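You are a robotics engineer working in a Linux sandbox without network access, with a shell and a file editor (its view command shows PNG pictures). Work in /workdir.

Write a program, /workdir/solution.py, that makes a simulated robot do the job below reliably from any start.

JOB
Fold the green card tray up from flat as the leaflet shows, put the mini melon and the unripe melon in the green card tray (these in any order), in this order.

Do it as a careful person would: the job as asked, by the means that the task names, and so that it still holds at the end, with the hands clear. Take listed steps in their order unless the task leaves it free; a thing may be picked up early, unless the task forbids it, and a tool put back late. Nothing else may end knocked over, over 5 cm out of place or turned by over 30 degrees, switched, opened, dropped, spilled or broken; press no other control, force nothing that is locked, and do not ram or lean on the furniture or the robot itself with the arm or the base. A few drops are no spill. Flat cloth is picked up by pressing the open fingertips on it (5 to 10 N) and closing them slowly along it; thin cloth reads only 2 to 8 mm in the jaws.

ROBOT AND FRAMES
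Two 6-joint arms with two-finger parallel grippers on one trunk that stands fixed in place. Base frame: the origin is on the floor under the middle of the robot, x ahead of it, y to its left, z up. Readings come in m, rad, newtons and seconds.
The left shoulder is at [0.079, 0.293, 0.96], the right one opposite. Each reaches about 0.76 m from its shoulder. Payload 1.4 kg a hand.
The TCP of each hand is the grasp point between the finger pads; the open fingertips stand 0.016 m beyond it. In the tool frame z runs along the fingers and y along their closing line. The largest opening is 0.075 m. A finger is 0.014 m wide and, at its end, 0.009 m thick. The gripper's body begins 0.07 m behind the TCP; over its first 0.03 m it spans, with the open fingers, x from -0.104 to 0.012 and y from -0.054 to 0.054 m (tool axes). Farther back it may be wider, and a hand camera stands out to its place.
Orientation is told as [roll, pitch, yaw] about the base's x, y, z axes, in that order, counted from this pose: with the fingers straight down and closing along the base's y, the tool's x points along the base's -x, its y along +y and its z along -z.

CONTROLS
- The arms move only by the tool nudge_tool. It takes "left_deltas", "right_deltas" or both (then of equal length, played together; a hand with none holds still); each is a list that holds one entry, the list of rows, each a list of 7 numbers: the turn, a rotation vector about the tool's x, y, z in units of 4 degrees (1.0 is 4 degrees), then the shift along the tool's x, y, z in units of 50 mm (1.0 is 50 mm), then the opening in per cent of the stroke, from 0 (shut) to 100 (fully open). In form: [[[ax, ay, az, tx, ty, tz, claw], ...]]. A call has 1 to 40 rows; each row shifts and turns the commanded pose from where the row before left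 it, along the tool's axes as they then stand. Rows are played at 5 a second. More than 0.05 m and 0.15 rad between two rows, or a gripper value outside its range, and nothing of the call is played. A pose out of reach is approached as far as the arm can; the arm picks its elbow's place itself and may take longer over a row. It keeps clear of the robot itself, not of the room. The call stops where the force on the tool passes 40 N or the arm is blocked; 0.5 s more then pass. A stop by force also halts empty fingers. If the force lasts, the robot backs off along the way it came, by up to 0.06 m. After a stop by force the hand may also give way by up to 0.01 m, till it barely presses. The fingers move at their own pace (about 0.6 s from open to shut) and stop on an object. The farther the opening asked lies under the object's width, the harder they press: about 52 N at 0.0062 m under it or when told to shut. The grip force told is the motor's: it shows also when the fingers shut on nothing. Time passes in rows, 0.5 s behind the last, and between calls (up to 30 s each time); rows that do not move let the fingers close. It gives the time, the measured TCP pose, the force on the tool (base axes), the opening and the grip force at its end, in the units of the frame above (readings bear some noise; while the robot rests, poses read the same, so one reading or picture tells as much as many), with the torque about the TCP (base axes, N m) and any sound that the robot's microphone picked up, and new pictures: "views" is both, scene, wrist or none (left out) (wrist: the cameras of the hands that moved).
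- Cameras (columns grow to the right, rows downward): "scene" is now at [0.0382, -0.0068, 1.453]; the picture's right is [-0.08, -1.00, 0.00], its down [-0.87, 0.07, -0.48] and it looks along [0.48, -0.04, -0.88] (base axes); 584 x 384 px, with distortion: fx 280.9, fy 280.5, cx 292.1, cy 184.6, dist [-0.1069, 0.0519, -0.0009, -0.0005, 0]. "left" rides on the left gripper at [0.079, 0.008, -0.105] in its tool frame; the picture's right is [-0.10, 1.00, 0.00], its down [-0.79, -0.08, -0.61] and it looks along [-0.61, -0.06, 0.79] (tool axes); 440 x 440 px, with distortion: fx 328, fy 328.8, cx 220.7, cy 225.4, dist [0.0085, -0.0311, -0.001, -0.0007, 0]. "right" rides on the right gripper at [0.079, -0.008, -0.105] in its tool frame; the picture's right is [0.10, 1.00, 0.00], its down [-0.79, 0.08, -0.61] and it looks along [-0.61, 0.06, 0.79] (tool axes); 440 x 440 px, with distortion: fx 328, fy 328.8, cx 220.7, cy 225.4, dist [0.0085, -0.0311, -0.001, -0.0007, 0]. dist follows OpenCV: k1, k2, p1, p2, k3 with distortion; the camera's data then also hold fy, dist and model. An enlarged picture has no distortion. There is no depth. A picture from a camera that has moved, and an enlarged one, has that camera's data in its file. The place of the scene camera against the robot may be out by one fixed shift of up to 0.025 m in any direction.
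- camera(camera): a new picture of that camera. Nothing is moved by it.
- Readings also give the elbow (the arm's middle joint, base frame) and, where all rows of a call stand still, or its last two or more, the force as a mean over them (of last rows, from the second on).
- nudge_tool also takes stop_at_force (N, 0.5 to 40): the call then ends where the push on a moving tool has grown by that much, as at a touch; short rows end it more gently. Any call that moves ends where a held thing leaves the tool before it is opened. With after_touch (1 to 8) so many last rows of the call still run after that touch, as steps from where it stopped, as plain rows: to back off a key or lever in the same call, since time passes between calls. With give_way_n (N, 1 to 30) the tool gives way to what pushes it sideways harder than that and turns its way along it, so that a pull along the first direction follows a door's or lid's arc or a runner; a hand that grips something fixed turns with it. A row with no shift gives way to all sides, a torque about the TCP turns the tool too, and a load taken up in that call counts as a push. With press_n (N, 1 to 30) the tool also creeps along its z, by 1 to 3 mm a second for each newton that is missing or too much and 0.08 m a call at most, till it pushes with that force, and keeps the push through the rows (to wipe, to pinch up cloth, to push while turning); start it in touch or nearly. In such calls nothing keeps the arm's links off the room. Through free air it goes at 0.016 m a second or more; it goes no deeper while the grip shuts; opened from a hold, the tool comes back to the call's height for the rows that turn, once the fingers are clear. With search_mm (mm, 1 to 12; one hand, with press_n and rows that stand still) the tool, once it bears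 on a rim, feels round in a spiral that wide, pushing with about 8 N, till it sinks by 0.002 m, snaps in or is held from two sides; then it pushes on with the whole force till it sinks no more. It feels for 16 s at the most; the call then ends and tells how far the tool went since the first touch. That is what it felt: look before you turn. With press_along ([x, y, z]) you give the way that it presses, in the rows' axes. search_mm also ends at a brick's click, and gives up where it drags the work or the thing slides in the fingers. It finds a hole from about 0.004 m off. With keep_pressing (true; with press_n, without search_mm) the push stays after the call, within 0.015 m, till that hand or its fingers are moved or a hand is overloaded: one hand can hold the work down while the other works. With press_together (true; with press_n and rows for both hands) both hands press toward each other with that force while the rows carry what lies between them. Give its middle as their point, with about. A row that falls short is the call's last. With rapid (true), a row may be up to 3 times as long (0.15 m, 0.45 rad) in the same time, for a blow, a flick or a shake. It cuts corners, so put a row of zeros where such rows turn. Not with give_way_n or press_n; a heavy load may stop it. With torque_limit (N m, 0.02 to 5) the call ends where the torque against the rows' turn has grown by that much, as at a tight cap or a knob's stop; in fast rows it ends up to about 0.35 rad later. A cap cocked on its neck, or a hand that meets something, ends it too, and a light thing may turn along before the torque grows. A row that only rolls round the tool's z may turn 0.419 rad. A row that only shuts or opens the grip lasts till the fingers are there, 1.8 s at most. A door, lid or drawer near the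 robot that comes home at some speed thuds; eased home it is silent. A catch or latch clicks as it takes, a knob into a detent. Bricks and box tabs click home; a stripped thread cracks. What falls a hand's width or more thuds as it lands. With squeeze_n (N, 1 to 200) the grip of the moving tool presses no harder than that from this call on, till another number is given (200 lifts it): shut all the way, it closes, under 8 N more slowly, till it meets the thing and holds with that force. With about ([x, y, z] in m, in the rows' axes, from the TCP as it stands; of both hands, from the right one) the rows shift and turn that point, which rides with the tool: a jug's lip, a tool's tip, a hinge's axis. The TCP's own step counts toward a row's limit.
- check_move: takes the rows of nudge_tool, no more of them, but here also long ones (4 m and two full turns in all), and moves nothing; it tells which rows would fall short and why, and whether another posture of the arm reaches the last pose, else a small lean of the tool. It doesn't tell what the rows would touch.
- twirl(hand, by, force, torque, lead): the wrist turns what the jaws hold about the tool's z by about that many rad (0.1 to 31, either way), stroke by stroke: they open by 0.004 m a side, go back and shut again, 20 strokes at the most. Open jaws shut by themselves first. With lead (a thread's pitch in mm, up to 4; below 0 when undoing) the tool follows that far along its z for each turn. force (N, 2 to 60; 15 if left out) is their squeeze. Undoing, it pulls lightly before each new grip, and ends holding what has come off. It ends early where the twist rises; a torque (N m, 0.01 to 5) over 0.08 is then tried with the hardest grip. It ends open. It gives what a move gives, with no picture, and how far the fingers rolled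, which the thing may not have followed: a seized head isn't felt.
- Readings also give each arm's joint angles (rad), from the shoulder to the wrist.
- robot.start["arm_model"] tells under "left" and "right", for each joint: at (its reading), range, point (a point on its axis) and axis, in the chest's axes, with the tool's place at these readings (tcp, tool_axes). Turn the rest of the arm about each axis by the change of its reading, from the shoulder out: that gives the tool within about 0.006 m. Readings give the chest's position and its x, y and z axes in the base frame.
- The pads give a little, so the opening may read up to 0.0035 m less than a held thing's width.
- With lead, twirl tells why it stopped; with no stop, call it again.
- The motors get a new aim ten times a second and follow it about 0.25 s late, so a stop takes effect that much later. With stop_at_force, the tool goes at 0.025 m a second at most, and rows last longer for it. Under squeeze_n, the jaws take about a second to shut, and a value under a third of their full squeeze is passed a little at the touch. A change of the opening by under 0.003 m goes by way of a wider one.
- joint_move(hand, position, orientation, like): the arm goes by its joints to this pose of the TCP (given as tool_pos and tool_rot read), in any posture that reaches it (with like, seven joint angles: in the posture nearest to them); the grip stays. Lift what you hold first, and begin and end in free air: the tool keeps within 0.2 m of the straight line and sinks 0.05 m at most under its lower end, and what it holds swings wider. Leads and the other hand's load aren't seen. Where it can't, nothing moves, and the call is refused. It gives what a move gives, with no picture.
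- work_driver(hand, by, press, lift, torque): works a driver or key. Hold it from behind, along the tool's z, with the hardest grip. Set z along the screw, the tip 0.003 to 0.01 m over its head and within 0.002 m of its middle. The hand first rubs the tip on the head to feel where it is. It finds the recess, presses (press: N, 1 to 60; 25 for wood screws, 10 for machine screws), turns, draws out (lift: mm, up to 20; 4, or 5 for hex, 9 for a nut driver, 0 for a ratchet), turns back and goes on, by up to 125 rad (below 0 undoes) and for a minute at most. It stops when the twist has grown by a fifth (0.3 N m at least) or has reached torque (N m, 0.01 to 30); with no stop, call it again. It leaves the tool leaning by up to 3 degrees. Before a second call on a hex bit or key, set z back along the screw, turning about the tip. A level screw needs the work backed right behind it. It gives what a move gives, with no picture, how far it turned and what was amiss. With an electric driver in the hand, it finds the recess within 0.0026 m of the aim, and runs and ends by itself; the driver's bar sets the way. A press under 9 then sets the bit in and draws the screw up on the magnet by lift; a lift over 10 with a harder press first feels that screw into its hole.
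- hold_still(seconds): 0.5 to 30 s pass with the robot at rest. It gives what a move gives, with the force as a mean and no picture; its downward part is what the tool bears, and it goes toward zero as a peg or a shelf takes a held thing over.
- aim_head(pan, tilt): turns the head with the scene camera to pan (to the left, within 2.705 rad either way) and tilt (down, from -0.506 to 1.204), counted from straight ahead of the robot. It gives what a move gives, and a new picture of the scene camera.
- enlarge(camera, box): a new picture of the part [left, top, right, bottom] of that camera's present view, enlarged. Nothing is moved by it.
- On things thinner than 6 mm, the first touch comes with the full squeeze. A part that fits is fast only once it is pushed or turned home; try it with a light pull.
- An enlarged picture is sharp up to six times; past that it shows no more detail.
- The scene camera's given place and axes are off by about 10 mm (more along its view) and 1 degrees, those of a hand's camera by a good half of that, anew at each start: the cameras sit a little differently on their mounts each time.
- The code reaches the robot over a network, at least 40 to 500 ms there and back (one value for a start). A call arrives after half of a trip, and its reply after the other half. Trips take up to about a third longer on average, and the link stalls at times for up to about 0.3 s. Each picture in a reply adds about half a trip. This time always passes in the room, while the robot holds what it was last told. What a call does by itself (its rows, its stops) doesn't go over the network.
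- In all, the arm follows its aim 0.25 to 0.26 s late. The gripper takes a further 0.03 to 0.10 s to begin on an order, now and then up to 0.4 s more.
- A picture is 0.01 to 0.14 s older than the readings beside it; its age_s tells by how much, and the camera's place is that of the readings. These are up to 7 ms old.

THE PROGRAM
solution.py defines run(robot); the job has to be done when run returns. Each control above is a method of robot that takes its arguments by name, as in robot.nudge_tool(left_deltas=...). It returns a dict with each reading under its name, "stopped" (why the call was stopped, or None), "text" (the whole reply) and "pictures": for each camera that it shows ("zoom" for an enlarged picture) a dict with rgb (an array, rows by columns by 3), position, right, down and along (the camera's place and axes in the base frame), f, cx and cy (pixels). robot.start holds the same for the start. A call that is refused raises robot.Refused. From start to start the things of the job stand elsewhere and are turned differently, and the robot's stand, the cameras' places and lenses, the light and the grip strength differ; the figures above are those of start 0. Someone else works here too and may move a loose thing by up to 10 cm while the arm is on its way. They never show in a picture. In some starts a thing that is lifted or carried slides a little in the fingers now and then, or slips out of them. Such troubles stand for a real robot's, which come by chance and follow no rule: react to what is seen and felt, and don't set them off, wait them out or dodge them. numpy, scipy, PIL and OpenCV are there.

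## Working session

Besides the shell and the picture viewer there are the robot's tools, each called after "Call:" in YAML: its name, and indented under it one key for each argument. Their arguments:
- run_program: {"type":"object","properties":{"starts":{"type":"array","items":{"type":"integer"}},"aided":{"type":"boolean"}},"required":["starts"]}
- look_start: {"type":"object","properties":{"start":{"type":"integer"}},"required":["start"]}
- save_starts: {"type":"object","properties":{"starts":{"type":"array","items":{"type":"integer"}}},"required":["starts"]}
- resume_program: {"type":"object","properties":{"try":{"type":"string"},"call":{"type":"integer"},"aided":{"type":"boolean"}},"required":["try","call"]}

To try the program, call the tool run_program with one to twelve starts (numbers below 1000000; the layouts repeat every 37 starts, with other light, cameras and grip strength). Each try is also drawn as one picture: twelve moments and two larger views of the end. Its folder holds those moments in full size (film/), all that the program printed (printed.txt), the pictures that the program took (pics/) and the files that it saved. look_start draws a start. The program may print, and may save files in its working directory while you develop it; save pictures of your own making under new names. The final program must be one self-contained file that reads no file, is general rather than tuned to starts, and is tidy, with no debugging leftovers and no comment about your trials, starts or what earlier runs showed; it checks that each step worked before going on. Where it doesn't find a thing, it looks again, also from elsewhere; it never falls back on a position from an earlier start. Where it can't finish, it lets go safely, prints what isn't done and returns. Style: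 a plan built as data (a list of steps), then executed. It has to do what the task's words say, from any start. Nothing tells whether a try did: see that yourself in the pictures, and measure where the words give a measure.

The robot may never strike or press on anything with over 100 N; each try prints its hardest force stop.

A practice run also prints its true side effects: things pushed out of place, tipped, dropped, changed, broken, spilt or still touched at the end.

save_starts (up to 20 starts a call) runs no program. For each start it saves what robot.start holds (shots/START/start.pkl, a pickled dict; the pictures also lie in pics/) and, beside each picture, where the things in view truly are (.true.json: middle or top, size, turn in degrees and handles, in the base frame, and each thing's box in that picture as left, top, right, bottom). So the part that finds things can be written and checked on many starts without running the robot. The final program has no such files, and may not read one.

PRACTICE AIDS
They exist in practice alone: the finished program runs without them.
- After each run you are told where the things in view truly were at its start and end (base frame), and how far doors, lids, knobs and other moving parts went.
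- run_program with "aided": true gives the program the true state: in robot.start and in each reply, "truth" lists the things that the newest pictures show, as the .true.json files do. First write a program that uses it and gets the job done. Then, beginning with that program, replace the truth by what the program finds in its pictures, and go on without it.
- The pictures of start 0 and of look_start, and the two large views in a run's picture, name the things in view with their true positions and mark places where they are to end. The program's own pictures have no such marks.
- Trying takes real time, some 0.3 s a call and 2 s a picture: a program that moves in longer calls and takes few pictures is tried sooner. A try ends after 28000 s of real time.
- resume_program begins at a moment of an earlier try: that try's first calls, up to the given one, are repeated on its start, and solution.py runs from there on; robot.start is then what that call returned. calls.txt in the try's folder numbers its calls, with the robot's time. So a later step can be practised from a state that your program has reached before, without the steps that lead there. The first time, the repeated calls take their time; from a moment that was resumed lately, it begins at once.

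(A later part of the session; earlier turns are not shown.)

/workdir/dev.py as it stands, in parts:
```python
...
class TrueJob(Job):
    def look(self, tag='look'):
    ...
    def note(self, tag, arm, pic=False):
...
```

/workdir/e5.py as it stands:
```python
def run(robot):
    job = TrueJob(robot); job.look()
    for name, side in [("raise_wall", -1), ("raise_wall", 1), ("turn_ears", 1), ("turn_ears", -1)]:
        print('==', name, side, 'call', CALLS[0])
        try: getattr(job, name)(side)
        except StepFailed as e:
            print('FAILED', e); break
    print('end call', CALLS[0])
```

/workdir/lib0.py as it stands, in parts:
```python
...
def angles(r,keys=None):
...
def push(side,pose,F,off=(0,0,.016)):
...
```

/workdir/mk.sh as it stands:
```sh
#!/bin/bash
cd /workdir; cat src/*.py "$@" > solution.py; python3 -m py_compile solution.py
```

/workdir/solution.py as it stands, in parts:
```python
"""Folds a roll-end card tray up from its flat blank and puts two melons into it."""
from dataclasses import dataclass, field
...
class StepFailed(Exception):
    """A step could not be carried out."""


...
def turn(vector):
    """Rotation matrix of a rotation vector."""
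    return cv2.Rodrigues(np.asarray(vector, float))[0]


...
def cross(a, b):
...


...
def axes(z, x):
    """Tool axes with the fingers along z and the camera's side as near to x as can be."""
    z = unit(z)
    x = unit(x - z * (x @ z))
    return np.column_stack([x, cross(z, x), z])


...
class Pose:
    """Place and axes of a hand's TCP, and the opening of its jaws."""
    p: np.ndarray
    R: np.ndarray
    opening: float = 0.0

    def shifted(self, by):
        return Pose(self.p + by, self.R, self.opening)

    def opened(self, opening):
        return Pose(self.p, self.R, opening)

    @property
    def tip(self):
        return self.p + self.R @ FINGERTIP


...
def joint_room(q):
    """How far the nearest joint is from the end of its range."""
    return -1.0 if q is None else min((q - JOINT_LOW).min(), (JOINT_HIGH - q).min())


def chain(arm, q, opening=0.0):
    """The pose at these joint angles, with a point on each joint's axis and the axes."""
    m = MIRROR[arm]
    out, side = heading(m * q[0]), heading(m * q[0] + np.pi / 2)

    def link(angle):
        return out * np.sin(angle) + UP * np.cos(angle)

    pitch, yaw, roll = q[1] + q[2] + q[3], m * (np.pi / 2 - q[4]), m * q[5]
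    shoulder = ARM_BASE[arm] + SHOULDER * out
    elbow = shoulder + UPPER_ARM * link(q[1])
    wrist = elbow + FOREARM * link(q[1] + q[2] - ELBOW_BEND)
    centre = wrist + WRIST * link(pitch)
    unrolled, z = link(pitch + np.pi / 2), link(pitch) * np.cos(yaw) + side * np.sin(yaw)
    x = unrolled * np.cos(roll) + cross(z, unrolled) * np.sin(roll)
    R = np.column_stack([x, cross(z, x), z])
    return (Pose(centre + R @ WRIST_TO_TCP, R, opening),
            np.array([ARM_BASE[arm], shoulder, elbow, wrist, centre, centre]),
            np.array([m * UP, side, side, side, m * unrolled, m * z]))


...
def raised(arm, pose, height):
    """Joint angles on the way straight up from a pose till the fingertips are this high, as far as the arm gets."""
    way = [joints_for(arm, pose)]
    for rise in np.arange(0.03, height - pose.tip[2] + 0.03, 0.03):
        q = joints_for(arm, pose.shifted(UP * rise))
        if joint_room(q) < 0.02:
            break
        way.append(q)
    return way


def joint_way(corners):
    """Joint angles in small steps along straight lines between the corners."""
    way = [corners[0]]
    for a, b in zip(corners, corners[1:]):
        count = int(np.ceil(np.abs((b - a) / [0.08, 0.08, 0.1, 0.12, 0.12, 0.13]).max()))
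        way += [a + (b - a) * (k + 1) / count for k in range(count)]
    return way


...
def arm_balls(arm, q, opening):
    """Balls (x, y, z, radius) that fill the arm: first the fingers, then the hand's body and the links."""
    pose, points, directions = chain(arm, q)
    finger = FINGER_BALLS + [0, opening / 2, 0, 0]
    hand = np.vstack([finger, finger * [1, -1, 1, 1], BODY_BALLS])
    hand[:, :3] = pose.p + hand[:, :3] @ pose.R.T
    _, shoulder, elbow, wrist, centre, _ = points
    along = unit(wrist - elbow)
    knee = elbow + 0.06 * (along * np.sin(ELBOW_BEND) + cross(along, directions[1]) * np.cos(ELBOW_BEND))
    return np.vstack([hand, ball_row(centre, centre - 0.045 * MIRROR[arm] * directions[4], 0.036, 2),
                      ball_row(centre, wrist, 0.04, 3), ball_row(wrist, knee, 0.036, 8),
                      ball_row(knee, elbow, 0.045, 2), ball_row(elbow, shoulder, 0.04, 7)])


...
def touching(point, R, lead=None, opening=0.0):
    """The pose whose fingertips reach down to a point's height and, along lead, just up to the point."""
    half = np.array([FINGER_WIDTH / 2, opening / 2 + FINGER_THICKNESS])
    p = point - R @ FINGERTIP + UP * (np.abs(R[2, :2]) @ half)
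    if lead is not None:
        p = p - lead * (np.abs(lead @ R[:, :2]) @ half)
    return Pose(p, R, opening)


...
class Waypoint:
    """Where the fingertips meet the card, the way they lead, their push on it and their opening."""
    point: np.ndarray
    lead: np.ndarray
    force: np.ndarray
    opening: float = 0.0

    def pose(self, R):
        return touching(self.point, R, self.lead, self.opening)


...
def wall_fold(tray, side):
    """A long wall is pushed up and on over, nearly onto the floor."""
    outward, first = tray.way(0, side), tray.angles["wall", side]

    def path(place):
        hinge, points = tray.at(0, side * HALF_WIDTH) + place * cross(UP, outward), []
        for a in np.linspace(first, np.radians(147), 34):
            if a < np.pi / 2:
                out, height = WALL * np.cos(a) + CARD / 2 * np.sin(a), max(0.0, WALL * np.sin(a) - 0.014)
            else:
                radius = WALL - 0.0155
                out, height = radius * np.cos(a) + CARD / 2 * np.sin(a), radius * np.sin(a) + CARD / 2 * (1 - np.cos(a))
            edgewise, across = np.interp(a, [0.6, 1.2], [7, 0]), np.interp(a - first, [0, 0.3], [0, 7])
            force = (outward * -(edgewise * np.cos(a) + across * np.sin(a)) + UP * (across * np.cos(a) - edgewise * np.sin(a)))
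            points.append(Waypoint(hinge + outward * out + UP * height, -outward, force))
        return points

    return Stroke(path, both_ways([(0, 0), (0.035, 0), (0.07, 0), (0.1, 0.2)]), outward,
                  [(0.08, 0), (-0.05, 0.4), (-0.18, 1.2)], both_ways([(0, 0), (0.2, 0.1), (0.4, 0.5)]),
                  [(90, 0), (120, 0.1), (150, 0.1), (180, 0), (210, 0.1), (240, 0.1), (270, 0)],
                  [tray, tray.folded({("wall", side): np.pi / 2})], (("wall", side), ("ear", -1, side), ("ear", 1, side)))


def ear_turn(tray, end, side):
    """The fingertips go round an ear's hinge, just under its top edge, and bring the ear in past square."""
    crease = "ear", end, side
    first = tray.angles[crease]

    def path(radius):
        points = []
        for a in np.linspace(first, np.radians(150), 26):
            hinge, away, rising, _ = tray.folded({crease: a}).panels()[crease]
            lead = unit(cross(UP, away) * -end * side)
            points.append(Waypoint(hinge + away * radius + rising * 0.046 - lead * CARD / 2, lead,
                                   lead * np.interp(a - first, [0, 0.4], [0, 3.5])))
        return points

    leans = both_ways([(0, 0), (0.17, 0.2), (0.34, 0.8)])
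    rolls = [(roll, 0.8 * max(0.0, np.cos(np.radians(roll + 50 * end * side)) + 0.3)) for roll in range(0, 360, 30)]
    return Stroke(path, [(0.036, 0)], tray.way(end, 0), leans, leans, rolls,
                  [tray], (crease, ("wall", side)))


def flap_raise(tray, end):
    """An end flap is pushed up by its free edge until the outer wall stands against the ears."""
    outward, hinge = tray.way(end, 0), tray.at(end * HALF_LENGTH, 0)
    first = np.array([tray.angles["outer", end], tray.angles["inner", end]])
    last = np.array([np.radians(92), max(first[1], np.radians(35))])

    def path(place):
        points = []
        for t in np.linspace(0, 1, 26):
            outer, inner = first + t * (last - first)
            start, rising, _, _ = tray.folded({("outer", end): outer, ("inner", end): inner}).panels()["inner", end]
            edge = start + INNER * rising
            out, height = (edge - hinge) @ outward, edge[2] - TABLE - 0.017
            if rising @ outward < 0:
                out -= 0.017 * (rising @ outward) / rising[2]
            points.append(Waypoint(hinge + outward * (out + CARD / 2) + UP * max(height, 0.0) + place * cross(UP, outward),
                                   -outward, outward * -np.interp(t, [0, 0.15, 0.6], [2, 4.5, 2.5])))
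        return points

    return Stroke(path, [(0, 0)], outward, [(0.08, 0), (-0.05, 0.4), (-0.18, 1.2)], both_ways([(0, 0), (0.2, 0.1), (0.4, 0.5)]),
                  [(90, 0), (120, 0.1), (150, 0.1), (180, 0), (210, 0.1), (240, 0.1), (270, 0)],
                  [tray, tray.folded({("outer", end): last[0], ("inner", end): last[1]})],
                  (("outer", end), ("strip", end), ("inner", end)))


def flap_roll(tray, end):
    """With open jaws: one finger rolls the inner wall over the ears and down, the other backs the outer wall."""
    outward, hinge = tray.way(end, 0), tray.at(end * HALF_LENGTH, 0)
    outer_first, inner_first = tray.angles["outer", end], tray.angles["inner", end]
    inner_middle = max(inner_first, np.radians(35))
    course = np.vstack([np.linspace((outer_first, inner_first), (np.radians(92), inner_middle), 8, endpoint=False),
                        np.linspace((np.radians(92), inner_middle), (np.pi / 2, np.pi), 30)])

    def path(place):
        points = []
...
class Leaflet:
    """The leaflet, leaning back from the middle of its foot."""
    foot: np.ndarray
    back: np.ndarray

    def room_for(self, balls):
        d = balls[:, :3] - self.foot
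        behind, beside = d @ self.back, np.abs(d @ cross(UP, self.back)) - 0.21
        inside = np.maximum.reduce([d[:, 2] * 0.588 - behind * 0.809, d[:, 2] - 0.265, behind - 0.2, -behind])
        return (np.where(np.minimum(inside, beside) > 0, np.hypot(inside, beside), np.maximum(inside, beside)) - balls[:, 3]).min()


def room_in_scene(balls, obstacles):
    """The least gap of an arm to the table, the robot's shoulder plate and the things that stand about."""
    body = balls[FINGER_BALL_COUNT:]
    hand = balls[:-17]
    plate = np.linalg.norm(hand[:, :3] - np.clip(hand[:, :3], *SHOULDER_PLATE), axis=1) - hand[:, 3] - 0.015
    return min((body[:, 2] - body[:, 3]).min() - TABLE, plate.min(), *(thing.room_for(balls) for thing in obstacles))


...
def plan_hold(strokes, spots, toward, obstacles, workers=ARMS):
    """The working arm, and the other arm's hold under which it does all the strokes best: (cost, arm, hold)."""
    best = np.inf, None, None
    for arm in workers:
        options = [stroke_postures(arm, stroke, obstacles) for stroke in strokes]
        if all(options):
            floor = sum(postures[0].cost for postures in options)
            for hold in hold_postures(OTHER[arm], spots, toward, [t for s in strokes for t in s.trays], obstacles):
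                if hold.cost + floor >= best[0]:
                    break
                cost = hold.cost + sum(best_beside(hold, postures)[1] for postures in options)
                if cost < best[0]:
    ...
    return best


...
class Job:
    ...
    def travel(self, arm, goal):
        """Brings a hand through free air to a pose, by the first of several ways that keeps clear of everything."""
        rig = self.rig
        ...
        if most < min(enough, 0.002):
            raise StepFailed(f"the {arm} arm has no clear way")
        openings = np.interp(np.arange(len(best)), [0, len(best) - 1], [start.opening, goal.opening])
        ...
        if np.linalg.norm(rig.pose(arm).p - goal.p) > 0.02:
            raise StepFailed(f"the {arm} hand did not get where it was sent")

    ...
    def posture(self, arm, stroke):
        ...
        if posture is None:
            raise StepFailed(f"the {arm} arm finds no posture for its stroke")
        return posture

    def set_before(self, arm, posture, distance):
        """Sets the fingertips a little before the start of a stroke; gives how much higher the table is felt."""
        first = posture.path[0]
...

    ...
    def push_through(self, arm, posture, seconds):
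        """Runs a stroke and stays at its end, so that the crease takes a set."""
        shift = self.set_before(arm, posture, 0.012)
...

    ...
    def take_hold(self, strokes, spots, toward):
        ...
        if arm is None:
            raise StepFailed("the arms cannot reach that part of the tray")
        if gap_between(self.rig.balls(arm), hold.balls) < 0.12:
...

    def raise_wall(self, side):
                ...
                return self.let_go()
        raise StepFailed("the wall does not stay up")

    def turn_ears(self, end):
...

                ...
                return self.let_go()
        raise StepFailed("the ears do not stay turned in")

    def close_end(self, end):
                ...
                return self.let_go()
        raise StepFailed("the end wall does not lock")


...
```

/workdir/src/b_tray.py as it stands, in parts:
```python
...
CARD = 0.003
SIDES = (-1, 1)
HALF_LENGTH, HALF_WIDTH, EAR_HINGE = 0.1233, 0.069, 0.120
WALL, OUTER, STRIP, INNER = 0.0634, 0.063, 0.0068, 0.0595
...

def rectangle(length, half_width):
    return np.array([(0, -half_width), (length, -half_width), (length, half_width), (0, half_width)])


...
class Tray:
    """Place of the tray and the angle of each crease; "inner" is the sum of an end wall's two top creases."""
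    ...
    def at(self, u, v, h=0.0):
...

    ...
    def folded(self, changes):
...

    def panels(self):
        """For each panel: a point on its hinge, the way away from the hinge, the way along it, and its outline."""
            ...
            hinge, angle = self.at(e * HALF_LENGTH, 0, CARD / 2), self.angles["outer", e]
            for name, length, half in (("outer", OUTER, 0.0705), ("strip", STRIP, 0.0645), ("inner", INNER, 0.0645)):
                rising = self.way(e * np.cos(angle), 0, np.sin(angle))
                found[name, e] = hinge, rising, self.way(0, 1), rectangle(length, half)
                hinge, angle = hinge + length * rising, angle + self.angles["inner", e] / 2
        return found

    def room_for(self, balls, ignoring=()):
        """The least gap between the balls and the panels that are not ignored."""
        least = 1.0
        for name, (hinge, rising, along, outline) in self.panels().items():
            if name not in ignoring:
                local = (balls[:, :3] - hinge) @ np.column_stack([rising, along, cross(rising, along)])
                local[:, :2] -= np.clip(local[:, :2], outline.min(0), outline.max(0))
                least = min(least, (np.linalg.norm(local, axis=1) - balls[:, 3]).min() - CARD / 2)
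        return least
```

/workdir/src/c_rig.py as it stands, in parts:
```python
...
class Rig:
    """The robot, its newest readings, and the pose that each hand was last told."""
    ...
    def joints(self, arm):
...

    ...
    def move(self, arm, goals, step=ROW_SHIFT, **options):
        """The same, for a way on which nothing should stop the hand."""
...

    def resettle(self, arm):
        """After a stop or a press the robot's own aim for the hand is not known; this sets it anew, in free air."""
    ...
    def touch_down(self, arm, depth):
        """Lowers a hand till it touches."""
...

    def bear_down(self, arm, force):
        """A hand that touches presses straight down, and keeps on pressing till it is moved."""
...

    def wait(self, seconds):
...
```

```bash
cd /workdir; cat > src/a_arm.py <<'EOF'
"""Folds a roll-end card tray up from its flat blank and puts two melons into it."""
from dataclasses import dataclass, field
from itertools import product

import cv2
import numpy as np
from scipy.spatial.transform import Rotation

# ------------------------------------------------------------------ geometry
# Vectors lie along an array's last axis, so most functions here take one item or many.

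UP = np.array([0.0, 0.0, 1.0])
TOOL_DOWN = np.diag([-1.0, 1.0, -1.0])
TABLE = 0.740


class StepFailed(Exception):
    """A step could not be carried out."""


def each(values):
    """Numbers, made ready to scale as many vectors."""
    return np.asarray(values)[..., None]


def dot(a, b):
    return (a * b).sum(-1)


def length(v):
    return np.linalg.norm(v, axis=-1)


def unit(v):
    return v / each(length(v))


def turn(vector):
    """Rotation matrix of a rotation vector."""
    return cv2.Rodrigues(np.asarray(vector, float))[0]


def turn_vector(matrix):
    return Rotation.from_matrix(matrix).as_rotvec()


def heading(angle):
    return np.stack([np.cos(angle), np.sin(angle), np.zeros_like(angle)], -1)


def axes(z, x):
    """Tool axes with the fingers along z and the camera's side as near to x as can be."""
    z = unit(z)
    x = unit(x - z * each(dot(x, z)))
    return np.stack([x, np.cross(z, x), z], -1)


# ------------------------------------------------------------------ the arms

ARMS = ("left", "right")
OTHER = {"left": "right", "right": "left"}
MIRROR = {"left": -1, "right": 1}
ARM_BASE = {"left": np.array([0.06, 0.3, 0.96]), "right": np.array([0.06, -0.3, 0.96])}
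SHOULDER, UPPER_ARM, FOREARM, WRIST, ELBOW_BEND = 0.02, 0.264, 0.2523, 0.0741, 0.24
WRIST_TO_TCP = np.array([0.0441, 0.0, 0.1662])
JOINT_LOW = np.array([-2.583, -1.536, ELBOW_BEND + 0.1, -1.536, 0.035, -2.01])
JOINT_HIGH = np.array([3.019, 2.059, 3.054, 1.536, 3.107, 2.01])
JOINT_STIFFNESS = np.array([200.0, 200.0, 200.0, 20.0, 20.0, 20.0])
FINGERTIP = np.array([0.0, 0.0, 0.016])
FINGER_WIDTH, FINGER_THICKNESS, FULL_OPENING = 0.014, 0.009, 0.075


@dataclass
class Pose:
    """Place and axes of a hand's TCP, and the opening of its jaws."""
    p: np.ndarray
    R: np.ndarray
    opening: float = 0.0

    def shifted(self, by):
        return Pose(self.p + by, self.R, self.opening)

    def opened(self, opening):
        return Pose(self.p, self.R, opening)

    @property
    def tip(self):
        return self.p + self.R @ FINGERTIP


def joints_for(arm, pose):
    """The six joint angles that give a pose; not numbers where it is too far."""
    wrist = pose.p - pose.R @ WRIST_TO_TCP - ARM_BASE[arm]
    swing = np.arctan2(wrist[..., 1], wrist[..., 0])
    out, z = heading(swing), pose.R[..., 2]
    yaw = np.arcsin(np.clip(dot(z, heading(swing + np.pi / 2)), -1, 1))
    pitch = np.arctan2(dot(z, out), z[..., 2]) % (2 * np.pi)
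    ahead = dot(wrist, out) - SHOULDER - WRIST * np.sin(pitch)
    above = wrist[..., 2] - WRIST * np.cos(pitch)
    cosine = (ahead ** 2 + above ** 2 - UPPER_ARM ** 2 - FOREARM ** 2) / (2 * UPPER_ARM * FOREARM)
    elbow = np.arccos(np.where(np.abs(cosine) <= 1, cosine, np.nan))
    shoulder = np.arctan2(ahead, above) - np.arctan2(FOREARM * np.sin(elbow), UPPER_ARM + FOREARM * cosine)
    unrolled = out * each(np.cos(pitch)) - UP * each(np.sin(pitch))
    roll = np.arctan2(-dot(unrolled, pose.R[..., 1]), dot(unrolled, pose.R[..., 0]))
    m = MIRROR[arm]
    return np.stack([m * swing, shoulder, elbow + ELBOW_BEND, pitch - shoulder - elbow - ELBOW_BEND,
                     np.pi / 2 - m * yaw, m * roll], -1)


def joint_room(q):
    """How far the nearest joint is from the end of its range."""
    return np.nan_to_num(np.minimum(q - JOINT_LOW, JOINT_HIGH - q).min(-1), nan=-1.0)


def chain(arm, q, opening=0.0):
    """The pose at these joint angles, with a point on each joint's axis and the axes."""
    m, q = MIRROR[arm], np.moveaxis(q, -1, 0)
    out, side = heading(m * q[0]), heading(m * q[0] + np.pi / 2)

    def link(angle):
        return out * each(np.sin(angle)) + UP * each(np.cos(angle))

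    pitch, yaw, roll = q[1] + q[2] + q[3], each(m * (np.pi / 2 - q[4])), each(m * q[5])
    shoulder = ARM_BASE[arm] + SHOULDER * out
    elbow = shoulder + UPPER_ARM * link(q[1])
    wrist = elbow + FOREARM * link(q[1] + q[2] - ELBOW_BEND)
    centre = wrist + WRIST * link(pitch)
    unrolled, z = link(pitch + np.pi / 2), link(pitch) * np.cos(yaw) + side * np.sin(yaw)
    R = axes(z, unrolled * np.cos(roll) + np.cross(z, unrolled) * np.sin(roll))
    return (Pose(centre + R @ WRIST_TO_TCP, R, opening),
            np.stack([shoulder - SHOULDER * out, shoulder, elbow, wrist, centre, centre]),
            np.stack([m * np.cross(out, side), side, side, side, m * unrolled, m * z]))


def pushing_joints(arm, pose, force):
    """The aim under which the soft joints hold this pose and push with the fingertips."""
    q = joints_for(arm, pose)
    _, points, directions = chain(arm, q)
    return q + np.moveaxis(dot(directions, np.cross(pose.tip - points, force)), 0, -1) / JOINT_STIFFNESS


def pushing(arm, pose, force):
    q = pushing_joints(arm, pose, force)
    return pose if np.isnan(q).any() else chain(arm, q, pose.opening)[0]


def raised(arm, pose, height):
    """Joint angles on the way straight up from a pose till the fingertips are this high, as far as the arm gets."""
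    way = []
    for rise in np.arange(0.03, height - pose.tip[2] + 0.03, 0.03):
        q = joints_for(arm, pose.shifted(UP * rise))
        if joint_room(q) < 0.02:
            break
        way.append(q)
    return way


def joint_way(corners):
    """Joint angles in small steps along straight lines between the corners."""
    way = [corners[0]]
    for a, b in zip(corners, corners[1:]):
        count = int(np.ceil(np.abs((b - a) / [0.08, 0.08, 0.1, 0.12, 0.12, 0.13]).max()))
        way += [a + (b - a) * (k + 1) / count for k in range(count)]
    return np.array(way)


def ball_row(start, end, radius, count):
    centres = np.linspace(start, end, count, axis=-2)
    return np.concatenate([centres, np.full_like(centres[..., :1], radius)], -1)


FINGER_BALLS = np.vstack([ball_row((0, 0.0045, 0.010), (0, 0.0045, -0.012), 0.007, 3),
                          ball_row((-0.008, 0.0085, -0.025), (-0.008, 0.0135, -0.06), 0.014, 3),
                          ball_row((-0.02, 0.0075, -0.018), (-0.09, 0.0135, -0.06), 0.012, 5)])
HAND_BALLS = np.vstack([FINGER_BALLS, FINGER_BALLS * [1, -1, 1, 1],
                        *(ball_row((-0.089, y, -0.085), (-0.003, y, -0.085), 0.017, 5) for y in (-0.039, 0, 0.039)),
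                        ball_row((0.02, 0, -0.1), (0.06, 0, -0.105), 0.008, 4), [[0.083, 0, -0.11, 0.02]],
                        ball_row((-0.044, 0, -0.11), (-0.044, 0, -0.166), 0.036, 3)])
FINGERS_END, HAND_END = 2 * len(FINGER_BALLS), len(HAND_BALLS)
BALL_SIDES = np.sign(HAND_BALLS[:, 1]) * (np.arange(HAND_END) < FINGERS_END)


def arm_balls(arm, q, opening):
    """Balls (x, y, z, radius) that fill the arm: first the fingers, then the hand's body and the links."""
    pose, (_, shoulder, elbow, wrist, centre, _), directions = chain(arm, q)
    local = HAND_BALLS[:, :3] + each(each(opening) * BALL_SIDES) * [0, 0.5, 0]
    hand = pose.p[..., None, :] + local @ np.swapaxes(pose.R, -1, -2)
    along = unit(wrist - elbow)
    knee = elbow + 0.06 * (along * np.sin(ELBOW_BEND) + np.cross(along, directions[1]) * np.cos(ELBOW_BEND))
    return np.concatenate([np.concatenate([hand, np.ones_like(hand[..., :1]) * HAND_BALLS[:, 3:]], -1),
                           ball_row(centre, centre - 0.045 * MIRROR[arm] * directions[4], 0.036, 2),
                           ball_row(centre, wrist, 0.04, 3), ball_row(wrist, knee, 0.036, 8),
                           ball_row(knee, elbow, 0.045, 2), ball_row(elbow, shoulder, 0.04, 7)], -2)


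def gap_between(a, b):
    """The least gap between two sets of balls."""
    a, b = a.reshape(-1, 4), b.reshape(-1, 4)
    square = each(dot(a[:, :3], a[:, :3])) + dot(b[:, :3], b[:, :3]) - 2 * a[:, :3] @ b[:, :3].T
    return (np.sqrt(np.maximum(square, 0)) - a[:, 3:] - b[:, 3]).min()


def touching(point, R, lead=np.zeros(3), opening=0.0):
    """The pose whose fingertips reach down to a point's height and, along lead, just up to the point."""
    half = np.array([FINGER_WIDTH / 2, opening / 2 + FINGER_THICKNESS])
    below, ahead = (each(np.abs(way @ R[..., :2]) @ half) for way in (UP, lead))
    return Pose(point - R @ FINGERTIP + UP * below - lead * ahead, R, opening)


EOF
python3 - <<'EOF'
p='/workdir/src/b_tray.py'; s=open(p).read()
s=s.replace("def rectangle(length, half_width):\n    return np.array([(0, -half_width), (length, -half_width), (length, half_width), (0, half_width)])","def rectangle(depth, half_width):\n    return np.array([(0, -half_width), (depth, -half_width), (depth, half_width), (0, half_width)])")
s=s.replace("for name, length, half in","for name, depth, half in").replace("rectangle(length, half)","rectangle(depth, half)").replace("hinge + length * rising","hinge + depth * rising")
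a=s.index("    def room_for")
s=s[:a]+'''    def room_for(self, balls, ignoring=()):
        """Each ball's gap to the nearest panel that is not ignored."""
        gaps = []
        for name, (hinge, rising, along, outline) in self.panels().items():
            if name not in ignoring:
                local = (balls[..., :3] - hinge) @ np.column_stack([rising, along, np.cross(rising, along)])
                gaps.append(length(local - np.clip(local, [*outline.min(0), 0], [*outline.max(0), 0])))
        return np.min(gaps, 0) - balls[..., 3] - CARD / 2


'''
open(p,'w').write(s)
EOF
cat > src/d_plan.py <<'EOF'
# ------------------------------------------------------------------ strokes, and postures for them

ARM_GAP = 0.036  # by the balls; any nearer and the robot holds its arms apart
SHOULDER_PLATE = np.array([[-0.2, -0.45, 0.84], [0.165, 0.45, 0.895]])
LEADING_ROLLS = [(90, 0), (120, 0.1), (150, 0.1), (180, 0), (210, 0.1), (240, 0.1), (270, 0)]


@dataclass
class Waypoint:
    """Where the fingertips meet the card, the way they lead, their push on it and their opening."""
    point: np.ndarray
    lead: np.ndarray = field(default_factory=lambda: np.zeros(3))
    force: np.ndarray = field(default_factory=lambda: np.zeros(3))
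    opening: float = 0.0

    def pose(self, R):
        return touching(self.point, R, self.lead, self.opening)


@dataclass
class Stroke:
    """One push on a panel, and the ways to set the hand for it, each a list of (choice, cost).

    Shifts move the whole path; leans tilt the top of the hand outward and sideways; rolls turn its camera
    side from outward, in degrees. The hand keeps clear of the trays, but for the panels that it touches.
    """
    path: list
    outward: np.ndarray
    shifts: list
    back_leans: list
    side_leans: list
    rolls: list
    trays: list
    touches: tuple = ()

    def options(self):
        choices = list(product(self.shifts, self.back_leans, self.side_leans, self.rolls))
        shift, back, side, roll = (np.array([choice[k][0] for choice in choices]) for k in range(4))
        along, roll = np.cross(UP, self.outward), each(np.radians(roll))
        return (axes(-UP - each(back) * self.outward - each(side) * along, self.outward * np.cos(roll) + along * np.sin(roll)),
                shift, np.array([sum(cost for _, cost in choice) for choice in choices], float))


@dataclass
class Posture:
    """A stroke's path with the tool's axes chosen."""
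    R: np.ndarray
    path: list

    def pose(self, index):
        return self.path[index].pose(self.R)


def both_ways(*choices):
    return sorted({(s * value, cost) for value, cost in choices for s in SIDES})


def along_hinge(outward, *choices):
    return [(np.cross(UP, outward) * place, cost) for place, cost in both_ways(*choices)]


def hold_down(tray, spots, toward, trays):
    """The holding hand presses on the floor, best pointing a little toward the other hand's push."""
    return Stroke([Waypoint(tray.at(0, 0, CARD))], -toward, [(tray.way(u, v), 0) for u, v in spots],
                  [(0.22, 0), (0.1, 0.5), (-0.05, 1.2)], both_ways((0, 0), (0.15, 0.3)),
                  [(roll, 0) for roll in range(0, 360, 30)], trays)


def edge_lift(tray, crease):
    """The first lift of a flat panel. The fingertips press level on its cut edge, about as hard as would
    buckle it, so that little friction is needed to carry the edge up."""
    kind, side = crease
    if kind == "wall":
        outward, hinge, reach, presses, top = tray.way(0, side), tray.at(0, side * HALF_WIDTH), WALL, [14.5, 14.5, 13, 9], 58
        shifts, touches = along_hinge(outward, (0, 0), (0.04, 0), (0.08, 0)), (crease,)
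    else:
        outward, hinge, reach, presses, top = tray.way(side, 0), tray.at(side * HALF_LENGTH, 0), OUTER + STRIP + INNER, [6, 5, 4, 4], 35
        shifts, touches = along_hinge(outward, (0, 0)), (("inner", side), ("outer", side))
    path = [Waypoint(hinge + reach * outward * np.cos(a) + UP * (reach * np.sin(a) - np.interp(a, [0.3, 1.0], [0, 0.008])), -outward,
                     UP * np.interp(a, [0, 0.15], [0, 1.5]) - outward * np.interp(a, [0, 0.35, 0.6, 1.0], presses))
            for a in np.radians(np.linspace(0, top, 13))]
    return Stroke(path, outward, shifts, [(-0.1, 0), (-0.2, 0.8)], both_ways((0, 0), (0.13, 0.2), (0.26, 0.6)),
                  [(90, 0), (180, 0), (270, 0)], [tray], touches)


def wall_fold(tray, side):
    """A long wall is pushed up and on over, nearly onto the floor."""
    outward, hinge, first, path = tray.way(0, side), tray.at(0, side * HALF_WIDTH), tray.angles["wall", side], []
    for a in np.linspace(first, np.radians(150), 22):
        if a < np.pi / 2:
            out, height = WALL * np.cos(a) + CARD / 2 * np.sin(a), max(0.0, WALL * np.sin(a) - 0.014)
        else:
            radius = WALL - 0.0155
            out, height = radius * np.cos(a) + CARD / 2 * np.sin(a), radius * np.sin(a) + CARD / 2 * (1 - np.cos(a))
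        edgewise, across = np.interp(a, [0.6, 1.2], [7, 0]), np.interp(a - first, [0, 0.3], [0, 7])
        force = UP * (across * np.cos(a) - edgewise * np.sin(a)) - outward * (edgewise * np.cos(a) + across * np.sin(a))
        path.append(Waypoint(hinge + outward * out + UP * height, -outward, force))
    return Stroke(path, outward, along_hinge(outward, (0, 0), (0.035, 0), (0.07, 0), (0.1, 0.2)),
                  [(0.08, 0), (-0.05, 0.4), (-0.18, 1.2)], both_ways((0, 0), (0.2, 0.1), (0.4, 0.5)), LEADING_ROLLS,
                  [tray, tray.folded({("wall", side): np.pi / 2})], (("wall", side), ("ear", -1, side), ("ear", 1, side)))


def ear_turn(tray, end, side):
    """The fingertips go round an ear's hinge, just under its top edge, and bring the ear in past square."""
    crease, path = ("ear", end, side), []
    first = tray.angles[crease]
    for a in np.linspace(first, np.radians(150), 18):
        hinge, away, rising, _ = tray.folded({crease: a}).panels()[crease]
        lead = unit(np.cross(UP, away) * -end * side)
        path.append(Waypoint(hinge + away * 0.036 + rising * 0.046 - lead * CARD / 2, lead,
                             lead * np.interp(a - first, [0, 0.4], [0, 3.5])))
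    leans = both_ways((0, 0), (0.17, 0.2), (0.34, 0.8))
    rolls = [(roll, 0.8 * max(0.0, np.cos(np.radians(roll + 50 * end * side)) + 0.3)) for roll in range(0, 360, 30)]
    return Stroke(path, tray.way(end, 0), [(np.zeros(3), 0)], leans, leans, rolls, [tray], (crease, ("wall", side)))


def flap_raise(tray, end):
    """An end flap is pushed up by its free edge until the outer wall stands against the ears."""
    outward, hinge, path = tray.way(end, 0), tray.at(end * HALF_LENGTH, 0), []
    first = np.array([tray.angles["outer", end], tray.angles["inner", end]])
    last = np.array([np.radians(92), max(first[1], np.radians(35))])
    for t in np.linspace(0, 1, 20):
        outer, inner = first + t * (last - first)
        start, rising, _, _ = tray.folded({("outer", end): outer, ("inner", end): inner}).panels()["inner", end]
        edge = start + INNER * rising
        out, height = (edge - hinge) @ outward, edge[2] - TABLE - 0.017
        if rising @ outward < 0:
            out -= 0.017 * (rising @ outward) / rising[2]
        path.append(Waypoint(hinge + outward * (out + CARD / 2) + UP * max(height, 0.0), -outward,
                             outward * -np.interp(t, [0, 0.15, 0.6], [2, 4.5, 2.5])))
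    return Stroke(path, outward, [(np.zeros(3), 0)], [(0.08, 0), (-0.05, 0.4), (-0.18, 1.2)],
                  both_ways((0, 0), (0.2, 0.1), (0.4, 0.5)), LEADING_ROLLS,
                  [tray, tray.folded({("outer", end): last[0], ("inner", end): last[1]})],
                  (("outer", end), ("strip", end), ("inner", end)))


def flap_roll(tray, end):
    """With open jaws: one finger rolls the inner wall over the ears and down, the other backs the outer wall."""
    outward, hinge, path = tray.way(end, 0), tray.at(end * HALF_LENGTH, 0), []
    first = tray.angles["outer", end], tray.angles["inner", end]
    standing = np.radians(92), max(first[1], np.radians(35))
    for outer, inner in np.vstack([np.linspace(first, standing, 8, endpoint=False), np.linspace(standing, (np.pi / 2, np.pi), 24)]):
        start, rising, _, _ = tray.folded({("outer", end): outer, ("inner", end): inner}).panels()["inner", end]
        slope = outer + inner
        face = outward * np.sin(slope) - UP * np.cos(slope)
        point = start + rising * INNER + face * CARD / 2 - (UP if slope < np.pi / 2 else rising) * 0.016
        if slope > np.pi:
            point = point - (rising + outward) * FINGER_THICKNESS
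        closed = CARD / 2 - (point - hinge) @ outward - FINGER_THICKNESS
        path.append(Waypoint(point, -outward, -face * np.interp(slope, [sum(first), 2.0, 3.3, 3.8], [0, 3, 5, 0]),
                             np.interp(slope, np.radians([192, 215]), [FULL_OPENING, closed])))
    return Stroke(path, outward, [(np.zeros(3), 0)], [(0, 0), (-0.1, 0.6), (0.1, 0.6)], both_ways((0, 0), (0.17, 0.1), (0.34, 0.5)),
                  [(90, 0), (270, 0)], [tray.folded({("outer", end): np.pi / 2, ("inner", end): np.pi})],
                  (("outer", end), ("strip", end), ("inner", end), ("ear", end, -1), ("ear", end, 1)))


@dataclass
class Leaflet:
    """The leaflet, leaning back from the middle of its foot."""
    foot: np.ndarray
    back: np.ndarray

    def room_for(self, balls):
        d = balls[..., :3] - self.foot
        behind, beside, height = d @ self.back, np.abs(d @ np.cross(UP, self.back)) - 0.21, d[..., 2]
        before = np.maximum.reduce([height * 0.588 - behind * 0.809, height - 0.265, behind - 0.2, -behind])
        return np.where(np.minimum(before, beside) > 0, np.hypot(before, beside), np.maximum(before, beside)) - balls[..., 3]


def room_in_scene(balls, obstacles):
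    """The least gap of an arm to the table, the robot's shoulder plate and the things that stand about."""
    body, hand = balls[..., FINGERS_END:, :], balls[..., :HAND_END + 5, :]
    plate = length(hand[..., :3] - np.clip(hand[..., :3], *SHOULDER_PLATE)) - hand[..., 3] - 0.015
    gaps = [body[..., 2] - body[..., 3] - TABLE, plate, *(thing.room_for(balls) for thing in obstacles)]
    return np.min([gap.min(-1) for gap in gaps], 0)


class Postures:
    """All the ways in which an arm can do a stroke, the cheapest first; tight spots add to the cost."""

    def __init__(self, arm, stroke, obstacles):
        R, shift, cost = stroke.options()
        self.path = stroke.path
        self.keys = [self.path[i] for i in np.unique(np.linspace(0, len(self.path) - 1, 5).round().astype(int))]
        poses = [key.pose(R).shifted(shift) for key in self.keys]
        q = np.stack([joints_for(arm, pose) for pose in poses], 1)
        also = ([pushing_joints(arm, pose, key.force) for pose, key in zip(poses, self.keys)]
                + [joints_for(arm, pose.shifted(UP * 0.05)) for pose in (poses[0], poses[-1])])
        room = np.minimum(joint_room(q).min(1), joint_room(np.array(also)).min(0))
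        R, shift, cost, q, room = (values[room > 0.03] for values in (R, shift, cost, q, room))
        balls = arm_balls(arm, q, np.array([key.opening for key in self.keys]))
        clear = room_in_scene(balls, obstacles).min(1)
        card = np.min([tray.room_for(balls[..., :HAND_END, :], ("floor", *stroke.touches)) for tray in stroke.trays], (0, 2, 3))
        cost += 4 * np.maximum(0.25 - room, 0) + 50 * np.maximum(0.03 - clear, 0) + 100 * np.maximum(0.002 - card, 0)
        order = [i for i in np.argsort(cost) if clear[i] > 0.008 and card[i] > -0.004]
        self.R, self.shift, self.cost, self.balls = R[order], shift[order], cost[order], balls[order]
        centres, radii = self.balls[..., :3], self.balls[..., 3:]
        self.terms = np.concatenate([self.balls, each(dot(centres, centres)) - radii ** 2, radii ** 0], -1).astype(np.float32)

    def __len__(self):
        return len(self.cost)

    def __getitem__(self, i):
        return Posture(self.R[i], [Waypoint(way.point + self.shift[i], way.lead, way.force, way.opening) for way in self.path])

    def nearer_than(self, gap, balls, chosen):
        """Which of the chosen postures come nearer than this to the balls; (distance^2 - radii^2) as one product."""
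        centres, radii = balls[:, :3], balls[:, 3:] + gap
        terms = np.hstack([-2 * centres, -2 * radii, radii ** 0, each(dot(centres, centres)) - radii ** 2]).astype(np.float32)
        near = terms @ self.terms[chosen].reshape(-1, 6).T
        return near.min(0).reshape(-1, len(self.keys) * len(balls)).min(1) < 0

    def best_beside(self, spot, balls, gap=ARM_GAP, limit=np.inf):
        """(cost, index) of the best posture beside an arm that holds the tray at a spot; twisting it costs."""
        twist = np.max([np.abs(np.cross(key.point + self.shift - spot, key.force)[:, 2]) for key in self.keys], 0)
        cost = self.cost + 2 * twist ** 2
        chosen = np.flatnonzero(cost < limit)
        chosen = chosen[~self.nearer_than(gap, balls, chosen)]
        cost = cost[chosen] + 0.4 * self.nearer_than(gap + 0.014, balls, chosen)
        return (cost.min(), chosen[cost.argmin()]) if len(chosen) else (np.inf, None)


def plan_hold(holding, strokes, obstacles):
    """The working arm, and the other arm's hold under which it does all the strokes best: (cost, arm, hold)."""
    best = np.inf, None, None
    for arm in ARMS:
        options = [Postures(arm, stroke, obstacles) for stroke in strokes]
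        if all(options):
            holds = Postures(OTHER[arm], holding, obstacles)
            for i, cost in enumerate(holds.cost):
                cost += sum(postures.cost[0] for postures in options)
                for postures in options[::-1]:
                    if cost < best[0]:
                        cost -= postures.cost[0]
                        cost += postures.best_beside(holds.path[0].point + holds.shift[i], holds.balls[i, 0], limit=best[0] - cost)[0]
                if cost < best[0]:
                    best = cost, arm, holds[i]
    return best


def wall_work(tray, side):
    """The hold and the strokes that raise a long wall."""
    strokes = [edge_lift(tray, ("wall", side)), wall_fold(tray.folded({("wall", side): 0.4}), side)]
    spots = [(u, -0.03 * side) for u in (-0.085, -0.045, 0.045, 0.085)]
    return hold_down(tray, spots, tray.way(0, side), strokes[1].trays), strokes


def ear_work(tray, end):
    turned = tray.folded({("ear", end, side): np.pi / 2 for side in SIDES})
    return (hold_down(tray, [(-end * u, 0) for u in (0, 0.04, 0.08)], tray.way(end, 0), [tray, turned]),
            [ear_turn(turned.folded({("ear", end, side): 0.0}), end, side) for side in SIDES])


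def end_work(tray, end):
    def flap_at(outer, inner):
        return tray.folded({("outer", end): outer, ("inner", end): inner})

    return (hold_down(tray, [(-end * u, 0) for u in (0, 0.04, 0.08)], tray.way(end, 0), [flap_at(np.pi / 2, np.pi / 2)]),
            [edge_lift(flap_at(0, 0), ("outer", end)), flap_raise(flap_at(0.2, 0.2), end), flap_roll(flap_at(0.95, 0.35), end)])


EOF
cat > t.py <<'EOF'
import time
for f in 'a_arm b_tray d_plan'.split(): exec(open(f'src/{f}.py').read())
np.set_printoptions(precision=3,suppress=True)
T=Tray(.41,.066,np.radians(-60))
obs=[Leaflet(np.array([0.469, 0.253, 0.74 ]), np.array([0.588, 0.809, 0.   ]))]
def show(T,name,work):
    t=time.time(); c,arm,h=plan_hold(*work,obs)
    print(name,round(c,2),arm,round(time.time()-t,1),'s')
    if arm:
        L=lambda R:(np.array([R[:,2]@T.way(1,0),R[:,2]@T.way(0,1)]),round(np.degrees(np.arctan2(R[:,0]@T.way(0,1),R[:,0]@T.way(1,0)))))
        print('   hold',T.local(h.path[0].point),*L(h.R))
        B=arm_balls(OTHER[arm],joints_for(OTHER[arm],h.pose(0)),0)
        for s in work[1]:
            P=Postures(arm,s,obs); c,i=P.best_beside(h.path[0].point,B); p=P[i]; print('   ',T.local(p.path[0].point),*L(p.R),round(P.cost[i],2),round(c,2),round(gap_between(B,P.balls[i]),3))
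for s in SIDES:
    show(T,('wall',s),wall_work(T,s))
    T=T.folded({('wall',s):1.5})
for e in SIDES:
    T2=T.folded({('ear',e,-1):1.45,('ear',e,1):1.45})
    show(T,('ears',e),ear_work(T,e))
    show(T,('end',e),end_work(T2,e))
EOF
python3 t.py
```

```text
('wall', -1) 1.55 right 0.6 s
   hold [0.045 0.03  0.003] [ 0.145 -0.213] -122
    [ 0.04  -0.132  0.   ] [-0.128 -0.099] 179 0.2 0.21 0.051
    [ 0.1   -0.128  0.011] [-0.37   0.074] -178 0.7 1.04 0.053
('wall', 1) 2.31 left 0.5 s
   hold [ 0.045 -0.03   0.003] [-0.     0.215] 180
    [0.04  0.132 0.   ] [0.128 0.099] 179 0.58 0.99 0.044
    [-0.035  0.128  0.011] [ 0.196 -0.078] -149 0.2 1.32 0.036
('ears', -1) 2.1 left 0.3 s
   hold [0.04  0.    0.003] [-0.213  0.145] -120
    [-0.156 -0.074  0.047] [-0.    -0.168] -59 0.2 0.67 0.058
    [-0.156  0.074  0.047] [ 0.168 -0.   ] 119 0.66 1.13 0.051
('end', -1) 0.92 left 0.1 s
   hold [ 0.08  -0.     0.003] [-0.215  0.   ] 180
    [-0.253 -0.     0.   ] [-0.1 -0. ] -90 0.82 0.82 0.18
    [-0.248 -0.     0.022] [ 0.08 -0.  ] -60 0.1 0.1 0.091
    [-0.18 -0.    0.1 ] [0. 0.] -90 0.0 0.0 0.057
('ears', 1) 2.54 right 0.2 s
   hold [-0.04  -0.     0.003] [0.213 0.145] -60
    [ 0.156 -0.074  0.047] [0. 0.] -120 0.0 0.47 0.055
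    [0.156 0.074 0.047] [0.    0.322] -153 0.9 1.77 0.04
('end', 1) 0.8 right 0.1 s
   hold [-0.08   0.     0.003] [ 0.215 -0.   ] 180
    [ 0.253 -0.     0.   ] [0.099 0.128] 179 0.2 0.2 0.128
    [0.248 0.    0.022] [-0.078  0.196] -91 0.1 0.1 0.062
    [ 0.18 -0.    0.1 ] [0.    0.322] -90 0.5 0.5 0.052
```

```bash
cd /workdir; cat > src/f_steps.py <<'EOF'
# ------------------------------------------------------------------ doing the job

HOLD_FORCE, CREASE_SECONDS = 30, 8
PARKED = np.array([-0.45, -0.05, 1.45, 1.4, np.pi / 2, 0.0])


class Job:
    def __init__(self, robot):
        self.rig = Rig(robot)
        self.tray, self.obstacles, self.holder = None, [], None

    # ---- getting about

    def room_at(self, arm, q, opening):
        balls = arm_balls(arm, q, opening)
        return min(room_in_scene(balls, self.obstacles).min(), self.tray.room_for(balls).min(),
                   gap_between(balls, self.rig.balls(OTHER[arm])) - 0.022)

    def travel(self, arm, goal):
        """Brings a hand through free air to a pose, by the first of several ways that keeps clear of everything."""
        rig = self.rig
        rig.resettle(arm)
        start, best, most = rig.told[arm], None, -np.inf
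        opening = max(start.opening, goal.opening)
        first, last = rig.joints(arm), joints_for(arm, goal)
        enough = min(0.015, self.room_at(arm, first, opening) - 0.002, self.room_at(arm, last, opening) - 0.002)
        for share, height in product((0, 0.5, 1), (0.0, 0.09, 0.16, 0.23, 0.3)):
            out, back = [first, *raised(arm, start, TABLE + height)], [last, *raised(arm, goal, TABLE + height)]
            middle = (out[-1] + back[-1]) / 2
            way = joint_way([*out, *([middle + share * (PARKED - middle)] if share else []), *back[::-1]])
            room = self.room_at(arm, way, opening)
            if room > most:
                best, most = way, room
            if room >= enough:
                break
        if most < min(enough, 0.002):
            raise StepFailed(f"the {arm} arm has no clear way")
        openings = np.linspace(start.opening, goal.opening, len(best))
        rig.move(arm, [chain(arm, q, opening)[0] for q, opening in zip(best[1:-1], openings[1:])] + [goal])
        if length(rig.pose(arm).p - goal.p) > 0.02:
            raise StepFailed(f"the {arm} hand did not get where it was sent")

    def park(self, arm):
        self.travel(arm, chain(arm, PARKED)[0])

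    def take_hold(self, holding, strokes):
        """Plans which hand holds the tray down for these strokes, sets it there, and gives the other."""
        self.let_go()
        _, arm, hold = plan_hold(holding, strokes, self.obstacles)
        if arm is None:
            raise StepFailed("the arms cannot reach that part of the tray")
        holder, pose = OTHER[arm], hold.pose(0)
        if gap_between(self.rig.balls(arm), arm_balls(holder, joints_for(holder, pose), 0)) < 0.12:
            self.park(arm)
        self.travel(holder, pose.shifted(UP * 0.016))
        self.rig.touch_down(holder, 0.04)
        self.rig.bear_down(holder, HOLD_FORCE)
        self.holder = holder
        self.note("hold", holder)
        return arm

    def let_go(self):
        if self.holder:
            arm, self.holder = self.holder, None
            self.rig.move(arm, [self.rig.told[arm].shifted(UP * 0.04)], step=0.015)

    # ---- strokes

    def posture(self, arm, stroke):
        postures = Postures(arm, stroke, self.obstacles)
        _, index = postures.best_beside(self.rig.pose(self.holder).tip, self.rig.balls(self.holder), ARM_GAP - 0.006)
        if index is None:
            raise StepFailed(f"the {arm} arm finds no posture for its stroke")
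        return postures[index]

    def set_before(self, arm, posture, distance):
        """Sets the fingertips a little before the start of a stroke; gives how much higher the table is felt."""
        first = posture.path[0]
        start = posture.pose(0).shifted(-first.lead * distance)
        if first.point[2] > TABLE + 0.009:
            self.travel(arm, start)
            return np.zeros(3)
        self.travel(arm, start.shifted(UP * 0.014))
        self.rig.touch_down(arm, 0.04)
        return UP * (self.rig.pose(arm).p[2] - start.p[2] + first.point[2] - TABLE)

    def lift_edge(self, arm, crease):
        """Tells whether the fingertips kept the edge."""
        rig, posture = self.rig, self.posture(arm, edge_lift(self.tray, crease))
        shift = self.set_before(arm, posture, 0.014)
        first, start = posture.path[0], posture.pose(0).shifted(shift)
        self.note("touch", arm)
        rig.move(arm, [pushing(arm, start.shifted(-first.lead * before), first.lead * push - UP * down)
                       for before, push, down in [(0.009, 1, 2), (0.004, 2, 3), (0, 4, 4), (0, 7, 5), (0, min(11, length(first.force)), 4)]])
        beyond = first.lead @ (rig.pose(arm).tip - start.tip)
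        self.note("at edge", arm)
        kept = beyond < 0.012
        if kept:
            shift = shift + first.lead * beyond
            rig.move(arm, [pushing(arm, way.pose(posture.R).shifted(shift), way.force) for way in posture.path])
            kept = first.lead @ (rig.pose(arm).tip - posture.pose(-1).tip - shift) < 0.018
            self.note("lifted", arm, True)
        here = Pose(rig.pose(arm).p, posture.R)
        rig.move(arm, [here.shifted(UP * 0.004), here.shifted(UP * 0.01 - first.lead * 0.045)], step=0.015)
        return kept

    def push_through(self, arm, posture, seconds):
        """Runs a stroke and stays at its end, so that the crease takes a set."""
        shift = self.set_before(arm, posture, 0.014)
        first, start = posture.path[0], posture.pose(0).shifted(shift)
        self.rig.move(arm, [pushing(arm, start.shifted(first.lead * 0.014 * (t - 1)), first.force * t) for t in (0.33, 0.67)]
                      + [pushing(arm, way.pose(posture.R).shifted(shift), way.force) for way in posture.path])
        self.note("pushed", arm, True)
        if seconds:
            self.rig.wait(seconds)
        return shift

    def fold_wall(self, arm, side):
        posture = self.posture(arm, wall_fold(self.tray, side))
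        last = posture.pose(-1).shifted(self.push_through(arm, posture, CREASE_SECONDS))
        out = self.tray.way(0, side)
        self.rig.move(arm, [last.shifted(UP * 0.015 + out * 0.012), last.shifted(UP * 0.035 + out * 0.035),
                            last.shifted(UP * 0.06 + out * 0.05)], step=0.015)

    def turn_ear(self, arm, end, side):
        posture = self.posture(arm, ear_turn(self.tray, end, side))
        self.push_through(arm, posture, 0)
        back = [way.pose(posture.R) for way in posture.path[:8:-2]]
        self.rig.move(arm, back + [back[-1].shifted(UP * 0.04)], step=0.02)

    def raise_flap(self, arm, end):
        posture = self.posture(arm, flap_raise(self.tray, end))
        last = posture.pose(-1).shifted(self.push_through(arm, posture, CREASE_SECONDS))
        out = self.tray.way(end, 0)
        self.rig.move(arm, [last.shifted(out * 0.04 + UP * 0.01), last.shifted(out * 0.06 + UP * 0.035)], step=0.015)

    def roll_flap(self, arm, end):
        posture = self.posture(arm, flap_roll(self.tray, end))
        self.push_through(arm, posture, 0)
        last = posture.pose(-1)
        self.rig.move(arm, [last.opened(0.0)] * 4)
        self.note("pinched", arm, True)
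        self.rig.move(arm, [last.opened(0.035)] * 3 + [last.opened(0.035).shifted(UP * 0.06)], step=0.02)

    # ---- the steps of the plan

    def raise_wall(self, side):
        crease = "wall", side
        if self.tray.angles[crease] > np.radians(76):
            return
        arm = self.take_hold(*wall_work(self.tray, side))
        for _ in range(5):
            if self.tray.angles[crease] < np.radians(12):
                self.lift_edge(arm, crease)
            else:
                self.fold_wall(arm, side)
            self.look()
            if self.tray.angles[crease] > np.radians(76):
                return self.let_go()
        raise StepFailed("the wall does not stay up")

    def turn_ears(self, end):
        def open_ears():
            return [side for side in SIDES if self.tray.angles["ear", end, side] < np.radians(60)]

        if not open_ears():
            return
        arm = self.take_hold(*ear_work(self.tray, end))
        for _ in range(4):
            self.turn_ear(arm, end, min(open_ears(), key=lambda side: self.tray.angles["ear", end, side]))
            self.look()
            if not open_ears():
                return self.let_go()
        raise StepFailed("the ears do not stay turned in")

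    def close_end(self, end):
        outer, inner = ("outer", end), ("inner", end)
        if self.tray.angles[inner] > np.radians(170):
            return
        arm = self.take_hold(*end_work(self.tray, end))
        for _ in range(4):
            if self.tray.angles[outer] < np.radians(4):
                self.lift_edge(arm, outer)
            elif self.tray.angles[outer] < np.radians(40):
                self.raise_flap(arm, end)
            else:
                self.roll_flap(arm, end)
            self.look()
            if self.tray.angles[inner] > np.radians(170):
                return self.let_go()
        raise StepFailed("the end wall does not lock")


EOF
./mk.sh dev.py e5.py
```

```text
(no output)
```

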